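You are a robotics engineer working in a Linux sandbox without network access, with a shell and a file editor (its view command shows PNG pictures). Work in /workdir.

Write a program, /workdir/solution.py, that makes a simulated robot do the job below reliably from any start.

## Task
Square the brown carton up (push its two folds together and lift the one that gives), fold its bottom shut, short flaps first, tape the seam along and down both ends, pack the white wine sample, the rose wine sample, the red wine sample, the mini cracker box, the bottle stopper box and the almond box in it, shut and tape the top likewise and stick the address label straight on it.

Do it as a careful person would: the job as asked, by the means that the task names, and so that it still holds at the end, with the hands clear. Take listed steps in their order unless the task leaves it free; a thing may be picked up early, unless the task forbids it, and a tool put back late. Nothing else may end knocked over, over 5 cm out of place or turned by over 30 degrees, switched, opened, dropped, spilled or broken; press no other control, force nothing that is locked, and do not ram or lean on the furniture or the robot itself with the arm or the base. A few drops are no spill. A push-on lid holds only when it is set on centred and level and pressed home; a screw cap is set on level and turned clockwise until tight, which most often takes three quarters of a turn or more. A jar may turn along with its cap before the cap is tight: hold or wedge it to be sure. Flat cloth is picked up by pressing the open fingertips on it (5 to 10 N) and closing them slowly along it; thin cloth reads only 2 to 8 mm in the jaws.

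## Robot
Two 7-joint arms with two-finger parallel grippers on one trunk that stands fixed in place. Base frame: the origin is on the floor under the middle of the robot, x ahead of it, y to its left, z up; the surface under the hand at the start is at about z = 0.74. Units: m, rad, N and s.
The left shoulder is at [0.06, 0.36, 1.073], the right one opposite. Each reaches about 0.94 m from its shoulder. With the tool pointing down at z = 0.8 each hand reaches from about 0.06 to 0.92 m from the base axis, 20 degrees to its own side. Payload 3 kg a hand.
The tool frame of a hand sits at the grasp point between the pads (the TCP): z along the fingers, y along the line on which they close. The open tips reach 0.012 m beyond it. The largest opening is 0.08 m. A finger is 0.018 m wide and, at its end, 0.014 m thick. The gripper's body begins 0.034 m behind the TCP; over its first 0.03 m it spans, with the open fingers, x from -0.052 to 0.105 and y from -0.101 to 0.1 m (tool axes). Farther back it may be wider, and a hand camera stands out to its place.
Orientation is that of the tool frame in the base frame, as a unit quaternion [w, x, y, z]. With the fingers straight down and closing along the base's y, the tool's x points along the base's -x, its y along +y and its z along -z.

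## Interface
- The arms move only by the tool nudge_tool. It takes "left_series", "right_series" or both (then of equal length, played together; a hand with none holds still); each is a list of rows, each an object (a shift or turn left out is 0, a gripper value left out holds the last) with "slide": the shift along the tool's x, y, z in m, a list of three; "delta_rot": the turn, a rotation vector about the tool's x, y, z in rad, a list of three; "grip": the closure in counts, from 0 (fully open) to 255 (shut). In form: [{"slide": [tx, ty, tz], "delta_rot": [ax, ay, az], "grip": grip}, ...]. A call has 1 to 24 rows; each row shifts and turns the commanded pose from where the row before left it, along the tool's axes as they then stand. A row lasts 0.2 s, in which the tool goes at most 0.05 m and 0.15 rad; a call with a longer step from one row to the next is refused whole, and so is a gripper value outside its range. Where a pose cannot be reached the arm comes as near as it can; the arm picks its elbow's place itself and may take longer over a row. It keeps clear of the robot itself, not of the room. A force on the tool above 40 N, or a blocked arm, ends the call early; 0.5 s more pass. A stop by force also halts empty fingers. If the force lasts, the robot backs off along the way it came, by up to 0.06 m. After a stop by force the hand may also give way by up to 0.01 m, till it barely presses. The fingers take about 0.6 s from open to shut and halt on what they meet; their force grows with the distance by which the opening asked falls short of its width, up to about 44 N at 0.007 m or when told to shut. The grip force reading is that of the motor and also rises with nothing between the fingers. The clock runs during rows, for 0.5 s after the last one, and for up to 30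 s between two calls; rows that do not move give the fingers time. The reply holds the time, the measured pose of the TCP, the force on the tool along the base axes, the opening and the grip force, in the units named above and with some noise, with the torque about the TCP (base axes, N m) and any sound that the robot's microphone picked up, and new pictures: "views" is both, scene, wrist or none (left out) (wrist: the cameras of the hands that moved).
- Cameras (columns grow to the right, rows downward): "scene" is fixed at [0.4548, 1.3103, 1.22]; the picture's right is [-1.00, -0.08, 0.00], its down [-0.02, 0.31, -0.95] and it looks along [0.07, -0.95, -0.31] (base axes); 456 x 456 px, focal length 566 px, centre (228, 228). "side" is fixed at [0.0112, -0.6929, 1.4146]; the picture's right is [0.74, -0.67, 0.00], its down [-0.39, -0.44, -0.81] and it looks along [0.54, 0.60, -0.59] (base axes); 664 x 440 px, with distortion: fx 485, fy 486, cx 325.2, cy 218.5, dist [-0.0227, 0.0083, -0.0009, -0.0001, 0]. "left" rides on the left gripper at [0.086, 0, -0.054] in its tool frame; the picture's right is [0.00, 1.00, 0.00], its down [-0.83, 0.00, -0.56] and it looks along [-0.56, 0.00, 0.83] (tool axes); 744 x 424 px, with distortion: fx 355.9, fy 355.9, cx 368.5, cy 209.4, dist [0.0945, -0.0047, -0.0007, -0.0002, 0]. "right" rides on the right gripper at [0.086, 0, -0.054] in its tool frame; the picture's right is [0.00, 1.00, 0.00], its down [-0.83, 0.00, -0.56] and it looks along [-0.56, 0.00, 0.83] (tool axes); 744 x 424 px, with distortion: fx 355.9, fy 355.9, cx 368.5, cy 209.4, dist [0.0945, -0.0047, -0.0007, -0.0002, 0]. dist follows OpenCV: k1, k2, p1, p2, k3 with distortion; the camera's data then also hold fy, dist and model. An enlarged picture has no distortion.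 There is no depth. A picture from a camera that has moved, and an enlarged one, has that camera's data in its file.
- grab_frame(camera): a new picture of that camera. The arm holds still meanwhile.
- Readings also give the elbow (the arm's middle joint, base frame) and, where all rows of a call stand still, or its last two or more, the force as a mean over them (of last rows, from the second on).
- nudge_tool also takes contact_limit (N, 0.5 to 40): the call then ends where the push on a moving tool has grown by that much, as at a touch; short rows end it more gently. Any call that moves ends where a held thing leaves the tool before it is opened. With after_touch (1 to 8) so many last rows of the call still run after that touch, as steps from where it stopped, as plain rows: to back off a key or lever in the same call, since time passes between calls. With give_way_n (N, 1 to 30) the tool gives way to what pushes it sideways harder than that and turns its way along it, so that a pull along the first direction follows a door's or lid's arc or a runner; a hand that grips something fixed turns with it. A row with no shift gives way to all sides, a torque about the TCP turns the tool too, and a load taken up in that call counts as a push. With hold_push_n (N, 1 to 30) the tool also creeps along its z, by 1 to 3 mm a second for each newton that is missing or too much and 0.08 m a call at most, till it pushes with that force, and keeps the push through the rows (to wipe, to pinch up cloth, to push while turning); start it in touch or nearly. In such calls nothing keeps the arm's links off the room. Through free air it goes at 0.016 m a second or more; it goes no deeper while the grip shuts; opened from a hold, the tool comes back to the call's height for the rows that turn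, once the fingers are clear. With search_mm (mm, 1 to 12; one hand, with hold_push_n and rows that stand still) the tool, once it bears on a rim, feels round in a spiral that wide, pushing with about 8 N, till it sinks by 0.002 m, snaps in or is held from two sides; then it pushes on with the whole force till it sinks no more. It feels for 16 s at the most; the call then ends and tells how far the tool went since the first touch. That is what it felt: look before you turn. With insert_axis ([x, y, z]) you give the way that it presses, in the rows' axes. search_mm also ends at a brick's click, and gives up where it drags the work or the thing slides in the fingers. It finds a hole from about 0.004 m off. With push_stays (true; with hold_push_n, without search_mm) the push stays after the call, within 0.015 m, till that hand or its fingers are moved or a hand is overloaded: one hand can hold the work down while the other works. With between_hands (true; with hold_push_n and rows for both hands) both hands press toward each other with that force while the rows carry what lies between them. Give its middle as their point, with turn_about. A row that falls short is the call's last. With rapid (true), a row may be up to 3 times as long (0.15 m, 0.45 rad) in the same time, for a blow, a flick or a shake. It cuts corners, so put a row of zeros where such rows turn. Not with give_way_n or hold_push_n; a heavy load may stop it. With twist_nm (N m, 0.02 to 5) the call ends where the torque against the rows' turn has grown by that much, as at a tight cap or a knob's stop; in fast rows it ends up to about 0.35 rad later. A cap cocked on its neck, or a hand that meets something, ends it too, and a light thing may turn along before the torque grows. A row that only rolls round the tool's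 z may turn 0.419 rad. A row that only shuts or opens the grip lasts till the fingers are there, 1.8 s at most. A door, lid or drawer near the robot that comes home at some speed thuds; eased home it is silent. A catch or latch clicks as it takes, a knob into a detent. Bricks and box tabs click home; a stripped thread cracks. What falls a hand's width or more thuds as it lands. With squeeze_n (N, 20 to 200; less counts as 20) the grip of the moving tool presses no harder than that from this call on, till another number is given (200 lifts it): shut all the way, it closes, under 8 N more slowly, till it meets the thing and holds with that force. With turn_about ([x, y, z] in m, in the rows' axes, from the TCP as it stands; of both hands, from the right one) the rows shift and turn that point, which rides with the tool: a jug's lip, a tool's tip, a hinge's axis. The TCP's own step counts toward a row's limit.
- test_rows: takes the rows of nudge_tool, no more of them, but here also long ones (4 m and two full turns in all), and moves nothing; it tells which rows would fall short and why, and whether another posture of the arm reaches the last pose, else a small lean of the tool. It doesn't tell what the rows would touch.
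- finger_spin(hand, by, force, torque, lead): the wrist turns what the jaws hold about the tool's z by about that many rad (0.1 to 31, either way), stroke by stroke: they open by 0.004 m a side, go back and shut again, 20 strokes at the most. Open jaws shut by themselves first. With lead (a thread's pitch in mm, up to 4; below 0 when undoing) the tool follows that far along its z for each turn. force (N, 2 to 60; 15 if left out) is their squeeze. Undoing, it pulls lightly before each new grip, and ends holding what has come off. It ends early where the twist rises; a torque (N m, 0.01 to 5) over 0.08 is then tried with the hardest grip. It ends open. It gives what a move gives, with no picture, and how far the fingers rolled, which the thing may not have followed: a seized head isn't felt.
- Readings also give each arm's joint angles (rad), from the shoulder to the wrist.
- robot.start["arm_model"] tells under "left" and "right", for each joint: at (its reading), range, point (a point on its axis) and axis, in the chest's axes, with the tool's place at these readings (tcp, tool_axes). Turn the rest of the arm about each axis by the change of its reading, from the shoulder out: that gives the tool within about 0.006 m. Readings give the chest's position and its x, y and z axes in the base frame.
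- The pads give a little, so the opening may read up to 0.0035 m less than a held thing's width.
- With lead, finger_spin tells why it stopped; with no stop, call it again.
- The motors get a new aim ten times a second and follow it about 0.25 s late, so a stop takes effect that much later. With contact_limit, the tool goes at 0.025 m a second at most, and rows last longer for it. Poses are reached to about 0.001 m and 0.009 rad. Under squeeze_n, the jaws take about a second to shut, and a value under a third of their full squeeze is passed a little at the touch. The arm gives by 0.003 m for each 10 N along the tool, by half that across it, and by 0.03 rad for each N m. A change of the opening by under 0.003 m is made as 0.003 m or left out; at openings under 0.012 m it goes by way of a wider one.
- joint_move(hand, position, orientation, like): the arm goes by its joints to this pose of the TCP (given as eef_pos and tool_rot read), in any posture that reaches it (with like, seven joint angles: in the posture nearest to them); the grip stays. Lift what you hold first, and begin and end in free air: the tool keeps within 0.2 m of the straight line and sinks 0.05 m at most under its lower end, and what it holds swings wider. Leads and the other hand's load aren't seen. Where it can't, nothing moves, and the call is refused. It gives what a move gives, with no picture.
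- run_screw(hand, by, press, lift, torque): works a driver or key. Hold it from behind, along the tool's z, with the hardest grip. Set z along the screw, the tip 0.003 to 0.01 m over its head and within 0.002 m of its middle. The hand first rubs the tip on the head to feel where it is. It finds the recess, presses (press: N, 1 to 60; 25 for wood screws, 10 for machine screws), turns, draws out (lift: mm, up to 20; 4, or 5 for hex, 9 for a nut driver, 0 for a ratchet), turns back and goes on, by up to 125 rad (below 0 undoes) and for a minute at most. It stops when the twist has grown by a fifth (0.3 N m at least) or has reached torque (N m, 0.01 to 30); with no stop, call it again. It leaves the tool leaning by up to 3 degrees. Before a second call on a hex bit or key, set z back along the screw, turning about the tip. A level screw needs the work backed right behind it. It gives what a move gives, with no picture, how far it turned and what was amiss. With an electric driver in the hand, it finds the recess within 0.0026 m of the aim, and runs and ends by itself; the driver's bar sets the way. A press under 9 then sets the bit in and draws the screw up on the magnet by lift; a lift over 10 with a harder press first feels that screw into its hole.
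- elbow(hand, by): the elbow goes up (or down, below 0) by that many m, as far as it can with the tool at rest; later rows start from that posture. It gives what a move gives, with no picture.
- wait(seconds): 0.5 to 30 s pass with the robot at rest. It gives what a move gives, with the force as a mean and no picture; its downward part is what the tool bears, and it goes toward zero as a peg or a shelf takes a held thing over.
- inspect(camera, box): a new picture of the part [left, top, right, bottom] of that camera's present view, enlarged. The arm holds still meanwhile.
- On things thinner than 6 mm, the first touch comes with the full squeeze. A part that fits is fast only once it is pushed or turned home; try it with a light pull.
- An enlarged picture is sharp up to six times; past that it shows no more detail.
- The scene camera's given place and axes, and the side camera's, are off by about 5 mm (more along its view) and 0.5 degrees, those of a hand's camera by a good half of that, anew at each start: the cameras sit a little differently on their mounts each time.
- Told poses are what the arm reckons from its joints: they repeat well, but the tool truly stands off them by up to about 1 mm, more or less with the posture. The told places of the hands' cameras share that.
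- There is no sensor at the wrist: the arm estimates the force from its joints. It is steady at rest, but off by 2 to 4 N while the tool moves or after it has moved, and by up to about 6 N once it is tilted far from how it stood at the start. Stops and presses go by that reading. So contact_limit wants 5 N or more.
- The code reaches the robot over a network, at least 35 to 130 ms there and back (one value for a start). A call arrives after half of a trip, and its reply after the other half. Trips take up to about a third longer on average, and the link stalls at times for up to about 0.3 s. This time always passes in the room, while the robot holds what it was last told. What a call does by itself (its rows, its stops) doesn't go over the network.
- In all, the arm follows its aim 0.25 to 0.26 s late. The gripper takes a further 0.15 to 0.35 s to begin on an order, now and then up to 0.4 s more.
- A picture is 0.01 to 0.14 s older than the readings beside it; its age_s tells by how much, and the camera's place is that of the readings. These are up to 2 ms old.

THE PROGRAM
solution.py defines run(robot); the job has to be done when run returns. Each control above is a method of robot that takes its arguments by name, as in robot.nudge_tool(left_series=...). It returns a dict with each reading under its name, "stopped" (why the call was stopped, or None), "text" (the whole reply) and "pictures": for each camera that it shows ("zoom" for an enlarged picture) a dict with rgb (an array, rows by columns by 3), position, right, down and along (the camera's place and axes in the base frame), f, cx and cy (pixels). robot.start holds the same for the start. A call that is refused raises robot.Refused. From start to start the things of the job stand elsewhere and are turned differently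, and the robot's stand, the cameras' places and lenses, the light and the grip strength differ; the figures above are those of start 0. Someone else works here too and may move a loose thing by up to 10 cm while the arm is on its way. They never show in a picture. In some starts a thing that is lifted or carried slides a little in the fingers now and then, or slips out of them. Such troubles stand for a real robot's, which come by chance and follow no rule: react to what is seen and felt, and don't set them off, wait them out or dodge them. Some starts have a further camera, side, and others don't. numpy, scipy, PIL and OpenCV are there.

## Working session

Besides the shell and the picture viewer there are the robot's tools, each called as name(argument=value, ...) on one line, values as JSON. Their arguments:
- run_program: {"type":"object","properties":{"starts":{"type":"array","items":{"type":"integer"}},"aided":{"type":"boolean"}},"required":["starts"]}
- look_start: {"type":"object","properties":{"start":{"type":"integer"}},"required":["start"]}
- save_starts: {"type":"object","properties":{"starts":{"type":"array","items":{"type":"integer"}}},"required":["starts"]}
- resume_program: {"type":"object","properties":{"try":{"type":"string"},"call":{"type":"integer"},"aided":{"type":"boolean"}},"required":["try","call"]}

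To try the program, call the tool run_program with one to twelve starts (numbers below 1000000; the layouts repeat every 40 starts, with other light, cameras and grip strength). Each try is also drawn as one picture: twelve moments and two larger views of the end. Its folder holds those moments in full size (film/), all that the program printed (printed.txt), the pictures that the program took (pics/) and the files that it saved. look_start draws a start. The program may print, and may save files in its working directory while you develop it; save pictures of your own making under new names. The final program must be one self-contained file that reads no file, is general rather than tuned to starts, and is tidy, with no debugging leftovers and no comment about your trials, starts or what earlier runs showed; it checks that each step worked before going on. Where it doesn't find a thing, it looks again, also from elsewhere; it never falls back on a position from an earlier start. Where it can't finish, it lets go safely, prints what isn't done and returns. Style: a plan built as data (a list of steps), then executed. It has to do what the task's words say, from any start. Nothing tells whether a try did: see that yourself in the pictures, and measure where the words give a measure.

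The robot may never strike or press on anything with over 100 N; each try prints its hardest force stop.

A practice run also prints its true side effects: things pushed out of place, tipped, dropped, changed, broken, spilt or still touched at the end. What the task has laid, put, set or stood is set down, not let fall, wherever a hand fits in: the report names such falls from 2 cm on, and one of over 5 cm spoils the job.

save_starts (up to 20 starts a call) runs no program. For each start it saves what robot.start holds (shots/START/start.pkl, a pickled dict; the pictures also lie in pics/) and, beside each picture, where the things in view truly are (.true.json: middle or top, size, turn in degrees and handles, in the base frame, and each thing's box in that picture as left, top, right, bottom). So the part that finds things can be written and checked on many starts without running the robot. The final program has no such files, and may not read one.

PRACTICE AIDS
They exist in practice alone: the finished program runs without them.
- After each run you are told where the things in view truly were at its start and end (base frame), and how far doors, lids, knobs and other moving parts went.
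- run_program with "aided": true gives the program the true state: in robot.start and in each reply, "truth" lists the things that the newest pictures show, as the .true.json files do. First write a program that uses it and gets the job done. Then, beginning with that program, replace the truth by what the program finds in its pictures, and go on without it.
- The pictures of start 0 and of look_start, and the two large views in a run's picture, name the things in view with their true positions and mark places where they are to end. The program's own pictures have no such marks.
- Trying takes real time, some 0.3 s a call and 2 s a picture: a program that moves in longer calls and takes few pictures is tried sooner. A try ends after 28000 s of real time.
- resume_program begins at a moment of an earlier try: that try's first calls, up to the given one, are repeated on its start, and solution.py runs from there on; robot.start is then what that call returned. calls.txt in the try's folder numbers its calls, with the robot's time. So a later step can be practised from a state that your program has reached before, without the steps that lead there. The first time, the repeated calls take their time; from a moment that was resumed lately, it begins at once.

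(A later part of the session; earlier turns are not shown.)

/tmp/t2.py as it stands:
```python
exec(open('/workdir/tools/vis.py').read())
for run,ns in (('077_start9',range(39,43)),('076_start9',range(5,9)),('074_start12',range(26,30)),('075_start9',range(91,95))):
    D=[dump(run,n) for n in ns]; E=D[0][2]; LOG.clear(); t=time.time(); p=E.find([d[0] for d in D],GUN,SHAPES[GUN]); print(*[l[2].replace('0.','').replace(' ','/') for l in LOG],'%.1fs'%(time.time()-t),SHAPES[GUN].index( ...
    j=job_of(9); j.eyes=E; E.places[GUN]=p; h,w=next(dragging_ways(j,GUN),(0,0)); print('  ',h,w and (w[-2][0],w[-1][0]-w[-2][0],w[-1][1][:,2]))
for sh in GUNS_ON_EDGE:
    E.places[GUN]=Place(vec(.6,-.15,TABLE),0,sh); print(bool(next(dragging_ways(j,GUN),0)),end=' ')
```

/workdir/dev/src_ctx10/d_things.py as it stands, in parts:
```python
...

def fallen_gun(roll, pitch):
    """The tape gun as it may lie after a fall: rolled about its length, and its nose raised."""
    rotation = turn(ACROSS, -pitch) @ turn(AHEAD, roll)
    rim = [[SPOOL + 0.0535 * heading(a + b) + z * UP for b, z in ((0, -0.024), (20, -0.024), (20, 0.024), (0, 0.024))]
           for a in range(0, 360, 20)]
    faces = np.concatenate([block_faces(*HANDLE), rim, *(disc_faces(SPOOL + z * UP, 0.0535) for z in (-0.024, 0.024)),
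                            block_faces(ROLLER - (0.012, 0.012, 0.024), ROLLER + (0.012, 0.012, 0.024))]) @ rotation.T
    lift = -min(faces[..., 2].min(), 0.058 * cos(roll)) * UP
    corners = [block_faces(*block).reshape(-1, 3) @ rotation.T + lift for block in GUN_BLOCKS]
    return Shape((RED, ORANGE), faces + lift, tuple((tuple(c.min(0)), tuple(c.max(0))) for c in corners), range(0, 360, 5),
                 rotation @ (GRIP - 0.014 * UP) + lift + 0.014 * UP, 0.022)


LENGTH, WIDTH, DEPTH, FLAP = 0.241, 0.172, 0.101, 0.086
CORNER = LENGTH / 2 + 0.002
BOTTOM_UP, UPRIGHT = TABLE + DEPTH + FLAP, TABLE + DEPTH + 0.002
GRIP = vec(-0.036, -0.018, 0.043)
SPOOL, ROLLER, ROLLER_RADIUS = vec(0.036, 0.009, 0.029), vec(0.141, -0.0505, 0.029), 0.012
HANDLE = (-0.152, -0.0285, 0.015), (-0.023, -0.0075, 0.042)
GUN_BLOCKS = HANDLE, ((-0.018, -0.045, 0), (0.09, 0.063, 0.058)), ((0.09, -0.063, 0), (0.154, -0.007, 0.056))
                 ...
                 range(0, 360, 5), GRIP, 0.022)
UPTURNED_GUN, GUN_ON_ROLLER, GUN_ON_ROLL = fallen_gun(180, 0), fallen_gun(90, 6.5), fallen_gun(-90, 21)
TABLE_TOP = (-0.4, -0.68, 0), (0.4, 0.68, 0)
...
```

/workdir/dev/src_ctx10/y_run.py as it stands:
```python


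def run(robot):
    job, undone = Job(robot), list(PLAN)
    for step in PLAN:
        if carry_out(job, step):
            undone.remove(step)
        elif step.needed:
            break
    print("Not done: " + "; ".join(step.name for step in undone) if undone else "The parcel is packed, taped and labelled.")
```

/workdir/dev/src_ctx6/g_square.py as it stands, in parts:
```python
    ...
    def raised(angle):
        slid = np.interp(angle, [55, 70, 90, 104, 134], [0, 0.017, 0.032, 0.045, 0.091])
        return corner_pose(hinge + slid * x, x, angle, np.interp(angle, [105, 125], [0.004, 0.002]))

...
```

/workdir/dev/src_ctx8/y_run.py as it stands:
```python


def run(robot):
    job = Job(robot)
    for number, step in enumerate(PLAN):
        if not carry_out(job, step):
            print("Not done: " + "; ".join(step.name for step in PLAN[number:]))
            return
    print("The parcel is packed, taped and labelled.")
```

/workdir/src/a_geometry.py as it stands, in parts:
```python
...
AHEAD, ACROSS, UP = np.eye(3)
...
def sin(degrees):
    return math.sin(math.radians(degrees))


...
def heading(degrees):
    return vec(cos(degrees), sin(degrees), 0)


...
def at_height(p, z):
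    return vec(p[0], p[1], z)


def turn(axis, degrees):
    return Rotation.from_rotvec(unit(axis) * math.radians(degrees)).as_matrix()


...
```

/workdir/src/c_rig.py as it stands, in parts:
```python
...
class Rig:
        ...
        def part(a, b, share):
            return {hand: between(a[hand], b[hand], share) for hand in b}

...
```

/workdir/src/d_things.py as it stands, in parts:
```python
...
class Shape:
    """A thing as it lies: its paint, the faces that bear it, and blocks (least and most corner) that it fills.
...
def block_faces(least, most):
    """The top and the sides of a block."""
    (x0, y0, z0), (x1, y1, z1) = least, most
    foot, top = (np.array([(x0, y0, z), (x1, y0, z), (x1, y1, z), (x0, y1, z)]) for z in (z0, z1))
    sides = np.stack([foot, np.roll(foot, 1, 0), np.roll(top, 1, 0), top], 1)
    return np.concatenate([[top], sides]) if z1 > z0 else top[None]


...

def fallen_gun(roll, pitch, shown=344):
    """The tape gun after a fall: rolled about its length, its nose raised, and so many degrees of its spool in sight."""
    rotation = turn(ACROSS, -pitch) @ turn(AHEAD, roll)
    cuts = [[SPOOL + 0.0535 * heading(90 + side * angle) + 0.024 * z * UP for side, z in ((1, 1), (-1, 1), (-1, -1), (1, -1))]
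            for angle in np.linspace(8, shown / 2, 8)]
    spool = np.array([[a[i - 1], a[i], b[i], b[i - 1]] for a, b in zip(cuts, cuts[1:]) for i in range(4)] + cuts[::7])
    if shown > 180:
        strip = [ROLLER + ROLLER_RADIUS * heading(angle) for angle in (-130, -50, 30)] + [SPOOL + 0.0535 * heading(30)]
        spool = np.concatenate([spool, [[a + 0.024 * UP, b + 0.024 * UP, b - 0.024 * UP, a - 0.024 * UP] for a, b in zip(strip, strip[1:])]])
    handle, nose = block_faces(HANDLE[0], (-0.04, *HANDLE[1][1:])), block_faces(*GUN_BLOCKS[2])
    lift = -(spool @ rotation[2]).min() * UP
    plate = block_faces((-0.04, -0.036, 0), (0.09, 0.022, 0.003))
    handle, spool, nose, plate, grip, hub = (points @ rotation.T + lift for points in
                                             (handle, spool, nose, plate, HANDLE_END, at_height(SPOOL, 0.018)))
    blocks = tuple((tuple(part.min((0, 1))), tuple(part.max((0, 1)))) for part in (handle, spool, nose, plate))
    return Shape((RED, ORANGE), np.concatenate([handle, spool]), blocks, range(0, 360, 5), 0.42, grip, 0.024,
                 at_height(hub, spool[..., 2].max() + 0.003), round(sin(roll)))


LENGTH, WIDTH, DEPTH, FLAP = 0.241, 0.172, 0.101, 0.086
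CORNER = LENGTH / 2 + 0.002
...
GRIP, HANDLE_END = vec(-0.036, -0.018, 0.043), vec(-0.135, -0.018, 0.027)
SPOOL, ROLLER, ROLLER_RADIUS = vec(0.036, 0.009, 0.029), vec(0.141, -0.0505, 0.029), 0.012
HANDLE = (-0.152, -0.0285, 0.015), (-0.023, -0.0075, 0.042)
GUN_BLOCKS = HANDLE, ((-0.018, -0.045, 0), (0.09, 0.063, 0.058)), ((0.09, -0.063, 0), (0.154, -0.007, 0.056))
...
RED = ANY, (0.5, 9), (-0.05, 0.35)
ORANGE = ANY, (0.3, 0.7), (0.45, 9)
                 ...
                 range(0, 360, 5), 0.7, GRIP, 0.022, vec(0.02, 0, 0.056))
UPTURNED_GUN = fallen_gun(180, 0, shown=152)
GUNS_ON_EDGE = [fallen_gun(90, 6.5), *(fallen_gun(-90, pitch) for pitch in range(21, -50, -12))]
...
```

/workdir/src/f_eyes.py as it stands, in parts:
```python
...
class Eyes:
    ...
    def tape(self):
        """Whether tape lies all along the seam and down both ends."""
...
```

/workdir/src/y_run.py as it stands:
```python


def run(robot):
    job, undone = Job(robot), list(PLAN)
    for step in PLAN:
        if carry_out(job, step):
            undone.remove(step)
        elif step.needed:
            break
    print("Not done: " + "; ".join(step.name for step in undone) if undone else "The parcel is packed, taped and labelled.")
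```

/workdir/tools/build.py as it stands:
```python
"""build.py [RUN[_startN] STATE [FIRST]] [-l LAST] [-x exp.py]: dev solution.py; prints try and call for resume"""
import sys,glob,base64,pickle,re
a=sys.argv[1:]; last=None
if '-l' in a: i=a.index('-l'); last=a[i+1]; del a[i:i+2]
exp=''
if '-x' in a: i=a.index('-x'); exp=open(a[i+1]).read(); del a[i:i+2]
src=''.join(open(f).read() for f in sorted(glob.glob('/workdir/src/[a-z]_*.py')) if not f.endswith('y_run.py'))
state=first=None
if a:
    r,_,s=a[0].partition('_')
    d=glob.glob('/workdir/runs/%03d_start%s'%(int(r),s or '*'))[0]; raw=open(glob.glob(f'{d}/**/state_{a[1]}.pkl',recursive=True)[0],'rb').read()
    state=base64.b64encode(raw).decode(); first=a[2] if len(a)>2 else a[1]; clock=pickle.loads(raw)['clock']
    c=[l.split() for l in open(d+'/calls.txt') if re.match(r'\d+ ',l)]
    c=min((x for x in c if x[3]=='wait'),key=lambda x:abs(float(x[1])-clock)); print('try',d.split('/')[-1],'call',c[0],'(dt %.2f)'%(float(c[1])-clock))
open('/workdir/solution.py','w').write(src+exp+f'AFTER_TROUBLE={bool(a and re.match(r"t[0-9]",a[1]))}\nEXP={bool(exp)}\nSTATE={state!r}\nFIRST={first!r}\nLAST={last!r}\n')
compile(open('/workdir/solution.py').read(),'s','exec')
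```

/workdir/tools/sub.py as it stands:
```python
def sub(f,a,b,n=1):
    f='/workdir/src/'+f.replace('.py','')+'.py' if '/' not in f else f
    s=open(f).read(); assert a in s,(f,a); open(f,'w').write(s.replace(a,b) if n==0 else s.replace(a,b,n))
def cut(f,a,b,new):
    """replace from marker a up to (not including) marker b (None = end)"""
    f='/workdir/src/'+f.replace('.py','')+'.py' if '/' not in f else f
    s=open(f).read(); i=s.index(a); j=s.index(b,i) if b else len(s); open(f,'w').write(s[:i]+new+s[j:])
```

View /workdir/view/a.png

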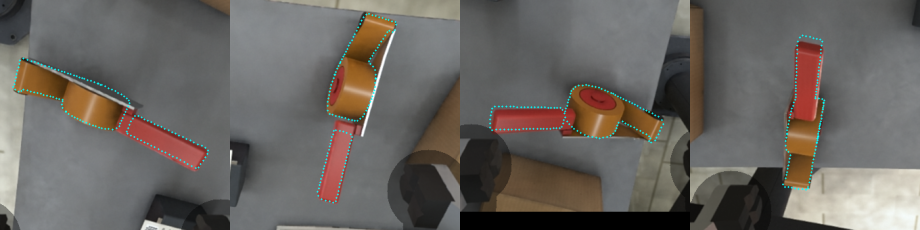

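```bash
cd /workdir; cp /tmp/d_things.bak src/d_things.py; python3 - <<'E'
exec(open('tools/sub.py').read())
cut('d_things','def fallen_gun','LENGTH, WIDTH, DEPTH','''def fallen_gun(roll, pitch):
    """The tape gun after a fall: rolled about its length, its nose raised. Upturned, its plate hides most of the tape."""
    rotation, underside, half = turn(ACROSS, -pitch) @ turn(AHEAD, roll), round(sin(roll)), 0.024 * UP
    cuts = [[SPOOL + 0.0535 * heading(90 + side * angle) + z * half for side, z in ((1, 1), (-1, 1), (-1, -1), (1, -1))]
            for angle in np.linspace(8, 172 if underside else 76, 8)]
    spool = np.array([[a[i - 1], a[i], b[i], b[i - 1]] for a, b in zip(cuts, cuts[1:]) for i in range(4)] + cuts[::7])
    bends = [ROLLER + ROLLER_RADIUS * heading(angle) for angle in (-130, -50, 30)] + [SPOOL + 0.0535 * heading(30)]
    strip = np.array([[a + half, b + half, b - half, a - half] for a, b in zip(bends, bends[1:])])
    handle, nose = block_faces(HANDLE[0], (-0.04, *HANDLE[1][1:])), block_faces(*GUN_BLOCKS[2])
    plate = block_faces((-0.04, -0.036, 0), (0.09, 0.022, 0.003))
    lift = -(spool @ rotation[2]).min() * UP
    handle, spool, strip, nose, plate, grip, hub = (points @ rotation.T + lift for points in
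                                                    (handle, spool, strip, nose, plate, HANDLE_END, at_height(SPOOL, 0.018)))
    blocks = tuple((tuple(part.min((0, 1))), tuple(part.max((0, 1)))) for part in (handle, spool, nose, plate))
    return Shape((RED, ORANGE), np.concatenate([handle, spool] + [strip] * abs(underside)), blocks, range(0, 360, 5), 0.42,
                 grip, 0.024, at_height(hub, spool[..., 2].max() + 0.003), underside)


''')
sub('d_things','fallen_gun(180, 0, shown=152)','fallen_gun(180, 0)')
E
python3 /tmp/t2.py; cat dev/x_edge.py; ls runs/077_start9/state* | head -20;  python3 tools/build.py 75_9 t2 gun2 -l label -x dev/x_edge.py
```

```text
17/15 28/26 40/28 38/21 39/23 41/24 44/50 45/74 49/45 8.7s 7
   right (array([ 0.514, -0.107,  0.862]), array([-0.003,  0.1  ,  0.   ]), array([ 0.,  0., -1.]))
27/21 28/25 43/57 48/72 48/58 47/52 48/47 50/45 50/27 8.8s 3
   right (array([ 0.607, -0.018,  0.86 ]), array([-0.033, -0.094,  0.   ]), array([ 0.323, -0.112, -0.94 ]))
27/21 32/23 44/56 45/49 41/26 42/26 42/26 44/26 46/16 8.5s 2
   right (array([ 0.737, -0.323,  0.862]), array([-0.032,  0.095,  0.   ]), array([-0., -0., -1.]))
23/45 43/32 18/17 22/20 18/10 17/22 16/15 16/14 17/06 67/63 8.9s 9
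   right (array([0.476, 0.049, 0.792]), array([ 0.014, -0.099,  0.   ]), array([ 0.344,  0.459, -0.819]))
True True True True True True True 
def exp(job):
    rig = job.rig
    clear_hands(job); carry_out(job, PLAN[16])
    for lean in (-62, 58):
        log('== EDGE', lean)
        rot = aimed(ACROSS, UP * cos(lean) - AHEAD * sin(lean))
        gun = job.eyes.places[GUN]
        if gun.shape is not FLAT_GUN: return
        goal = (vec(0.55, -0.13, TABLE + 0.128), rot)
        take(job, GUN, [GUN_HOLD], goal)
        up = (at_height(goal[0], 1.0), aimed(ACROSS, UP))
        with suppress(Trouble):
            carry(job, *GUN_HOLD.onward(job.eyes.places[GUN], up))
            rig.swing(RIGHT, moved(goal, 0.12 * UP), goal)
            with suppress(Trouble): rig.move(RIGHT, moved(goal, 0.02 * UP), pace=0.02); rig.move(RIGHT, goal, pace=0.002, touch=6)
            rig.grip({RIGHT: OPEN}); rig.shift(RIGHT, -0.06 * ACROSS, pace=0.004); rig.shift(RIGHT, 0.2 * UP)
        _save(job, 't%d' % abs(lean)); clear_hands(job)
        carry_out(job, PLAN[16])
runs/077_start9/state_t62.pkl
try 075_start9 call 479 (dt 0.00)
```

resume_program(try="075_start9", call=479, aided=true)

```text
start 9: the program ran to its end; ended at 1545 s after 230 calls; force stops 0; side effects: parcel crackers broken; parcel crackers was dropped, not set down; mini cracker box was let fall 27 cm into its place; picture: runs/078_start9/film.png
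truly, at the start (base frame, m): brown carton middle [0.528, 0.136, 0.742], turned 7.0 degrees; white wine sample middle [0.4, 0.369, 0.758], turned -16.0 degrees; brown carton inside top [0.534, 0.091, 0.828], turned 7.0 degrees; rose wine sample middle [0.321, 0.309, 0.758], turned -77.0 degrees; red wine sample middle [0.682, 0.426, 0.758], turned 26.0 degrees; mini cracker box middle [0.432, 0.499, 0.757], turned 139.0 degrees; bottle stopper box middle [0.525, 0.414, 0.756], turned -51.0 degrees; almond box middle [0.625, 0.523, 0.755], turned -81.0 degrees; address label middle [0.758, -0.317, 0.815], turned -82.0 degrees; brown carton left bottom flap middle [0.504, 0.042, 0.749], turned to 0.0 degrees (shut 90.0, open 0.0); brown carton front bottom flap middle [0.54, 0.043, 0.742], turned to 0.0 degrees (shut 90.0, open 0.0); brown carton left wall middle [0.494, 0.131, 0.749], turned to 2.0 degrees (shut 90.0, open 0.0); red tape gun middle [0.633, -0.173, 0.769], turned 6.0 degrees; brown carton back bottom flap middle [0.708, 0.063, 0.752], turned to 0.0 degrees (shut 90.0, open 0.0); brown carton left top flap middle [0.483, 0.221, 0.749], turned to 0.0 degrees (shut 90.0, open 0.0); brown carton front top flap middle [0.517, 0.229, 0.742], turned to 0.0 degrees (shut 90.0, open 0.0)
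truly, at the end (base frame, m): brown carton middle [0.537, 0.267, 0.792], turned 2.0 degrees; address label middle [0.758, -0.317, 0.815], turned -82.0 degrees; red tape gun middle [0.571, -0.094, 0.769], turned 28.0 degrees; brown carton back top flap middle [0.542, 0.136, 0.843], turned to 90.2 degrees (shut 90.0, open 0.0); brown carton front top flap middle [0.539, 0.224, 0.843], turned to 90.3 degrees (shut 90.0, open 0.0); brown carton back wall middle [0.543, 0.093, 0.792], turned to 90.2 degrees (shut 90.0, open 0.0); brown carton right top flap middle [0.619, 0.183, 0.839], turned to 90.0 degrees (shut 90.0, open 0.0); brown carton left top flap middle [0.462, 0.178, 0.839], turned to 90.0 degrees (shut 90.0, open 0.0); label feeder middle [0.784, -0.313, 0.777], turned -82.0 degrees; brown carton right wall middle [0.662, 0.184, 0.792], turned to 89.8 degrees (shut 90.0, open 0.0); brown carton left wall middle [0.418, 0.176, 0.792], turned to 89.8 degrees (shut 90.0, open 0.0)
truly, parts that move: brown carton left bottom flap turns from 90 (shut) to 0 (open) degrees: 0 at the start, 0 to 0 on the way, 0 at the end; brown carton front bottom flap turns from 90 (shut) to 0 (open) degrees: 0 at the start, 0 to 0 on the way, 0 at the end; brown carton left wall turns from 90 (shut) to 0 (open) degrees: 2 at the start, 2 to 89.8 on the way, 89.8 at the end; brown carton back bottom flap turns from 90 (shut) to 0 (open) degrees: 0 at the start, 0 to 90 on the way, 90 at the end; brown carton left top flap turns from 90 (shut) to 0 (open) degrees: 0 at the start, 0 to 90 on the way, 90 at the end; brown carton front top flap turns from 90 (shut) to 0 (open) degrees: 0 at the start, 0 to 90.3 on the way, 90.3 at the end; brown carton back top flap turns from 90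 (shut) to 0 (open) degrees: 90.2 at the start, 90.2 to 90.2 on the way, 90.2 at the end; brown carton right top flap turns from 90 (shut) to 0 (open) degrees: 90 at the start, 90 to 90 on the way, 90 at the end
```

```bash
cd /workdir; cat tools/g.sh; sh tools/g.sh 78_9 | cut -c1-170 | tail -40
```

```text
#!/bin/sh
# g.sh RUN_START [from-regex] [n]: recovery view of a log
d=$(ls -d /workdir/runs/$(printf %03d ${1%_*})_start${1#*_})
sed -n "/${2:-.}/,\$p" $d/log.txt | grep -E 'find|CMP [^b]|CMP bot|drag|TROU|SUPP|COMF|CRASH|Error|==|awkw|(left|right) -?1 |heard|as muc|F \[[^]]*[2-9][0-9]' | sed -E 's/ +/ /g; s/find [a-z ]+//; s/the force on the tool//; s/row .*changed by.*/T/; s/ (wine sample|box)//g' | awk '/^\. -?[0-9]/{printf "%s/%s ",substr($2,2),substr($3,2); next}{print}' | cut -c1-${W:-150} | head -${3:-40}
.23/.44 .42/.33 .17/.14 .21/.23 .18/.17 .17/.22 .16/.21 .16/.18 .18/.15 .68/.65  CMP tape gun [0.476 0.049] 8 err [-95 11] 8.1 tilt 128 shape9
 drag tape gun right [0.4765 0.0489 0.792 ] [ 0.4906 -0.0501 0.792 ] [ 0.3444 0.4587 -0.8192]
.27/.46 .60/.78  CMP tape gun [0.583 0.029] 2 err [ 2 -2] 0.4 tilt 176 shape1
 drag tape gun right [0.6189 0.022 0.803 ] [ 0.6926 -0.0456 0.803 ] [-0. -0. -1.]
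.24/.23 .57/.64 .23/.13 .24/.12 .21/.09 .19/.10 .19/.08 .21/.10 .22/.10  CMP tape gun [ 0.651 -0.035] 2 err [ 2 -2] -0.3 tilt 176 shape1
 drag tape gun right [ 0.6876 -0.0425 0.803 ] [ 0.619 -0.1152 0.803 ] [-0. -0. -1.]
.23/.14 .49/.55 .20/.13 .22/.16 .19/.18 .18/.15 .17/.09 .18/.11 .19/.13  CMP tape gun [ 0.582 -0.104] 1 err [ 3 -2] -0.3 tilt 176 shape1
 tape gun right 1 0 0 0 0.011
.14/.43 .29/.33 .06/.31 .05/.10 .03/.09 .02/.07 .01/.05 .01/.04 .01/.05 .53/.63 .24/.12 .55/.63 .22/.13 .24/.14 .22/.12 .20/.13 .19/.11 .21/.12 .22/.1
.79/.99  CMP tape gun [ 0.592 -0.069] 1 err [1 1] 0.2 
== EDGE -62
 tape gun right -1 0 0 0 0.014
.59/.00  CMP tape gun [ 0.593 -0.069] 1 err [2 1] 0.1 
.18/.13 .29/.28 .42/.40 .40/.26 .41/.36 .43/.43 .45/.52 .46/.76 .48/.42  CMP tape gun [ 0.549 -0.092] 177 err [ 2 28] -1.2 tilt 90 shape7
 drag tape gun right [ 0.5198 -0.1081 0.8617] [ 0.5253 -0.0082 0.8617] [ 0. -0. -1.]
.76/.98  CMP tape gun [ 0.553 -0.049] 193 err [0 0] 0.4 
 tape gun right -1 0 0 -15 0.011
.58/.00  CMP tape gun [ 0.551 -0.05 ] 193 err [-2 -1] 0.2 
.49/.00  CMP tape gun [ 0.634 -0.174] 6 err [1 1] 0.4 
== EDGE 58
 tape gun right -1 0 0 0 0.014
.56/.00  CMP tape gun [ 0.635 -0.173] 6 err [2 2] 0.2 
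.26/.17 .38/.30 .50/.77 .46/.62 .45/.56 .44/.52 .43/.48 .45/.32 .45/.22  CMP tape gun [ 0.586 -0.13 ] 19 err [-7 27] 0.7 tilt 90 shape2
 drag tape gun right [ 0.6244 -0.1361 0.862 ] [ 0.5923 -0.0414 0.862 ] [-0. -0. -1.]
.76/.99  CMP tape gun [ 0.572 -0.094] 27 err [1 0] -0.6 
```

```bash
cd /workdir; python3 tools/build.py
```

```text
(no output)
```

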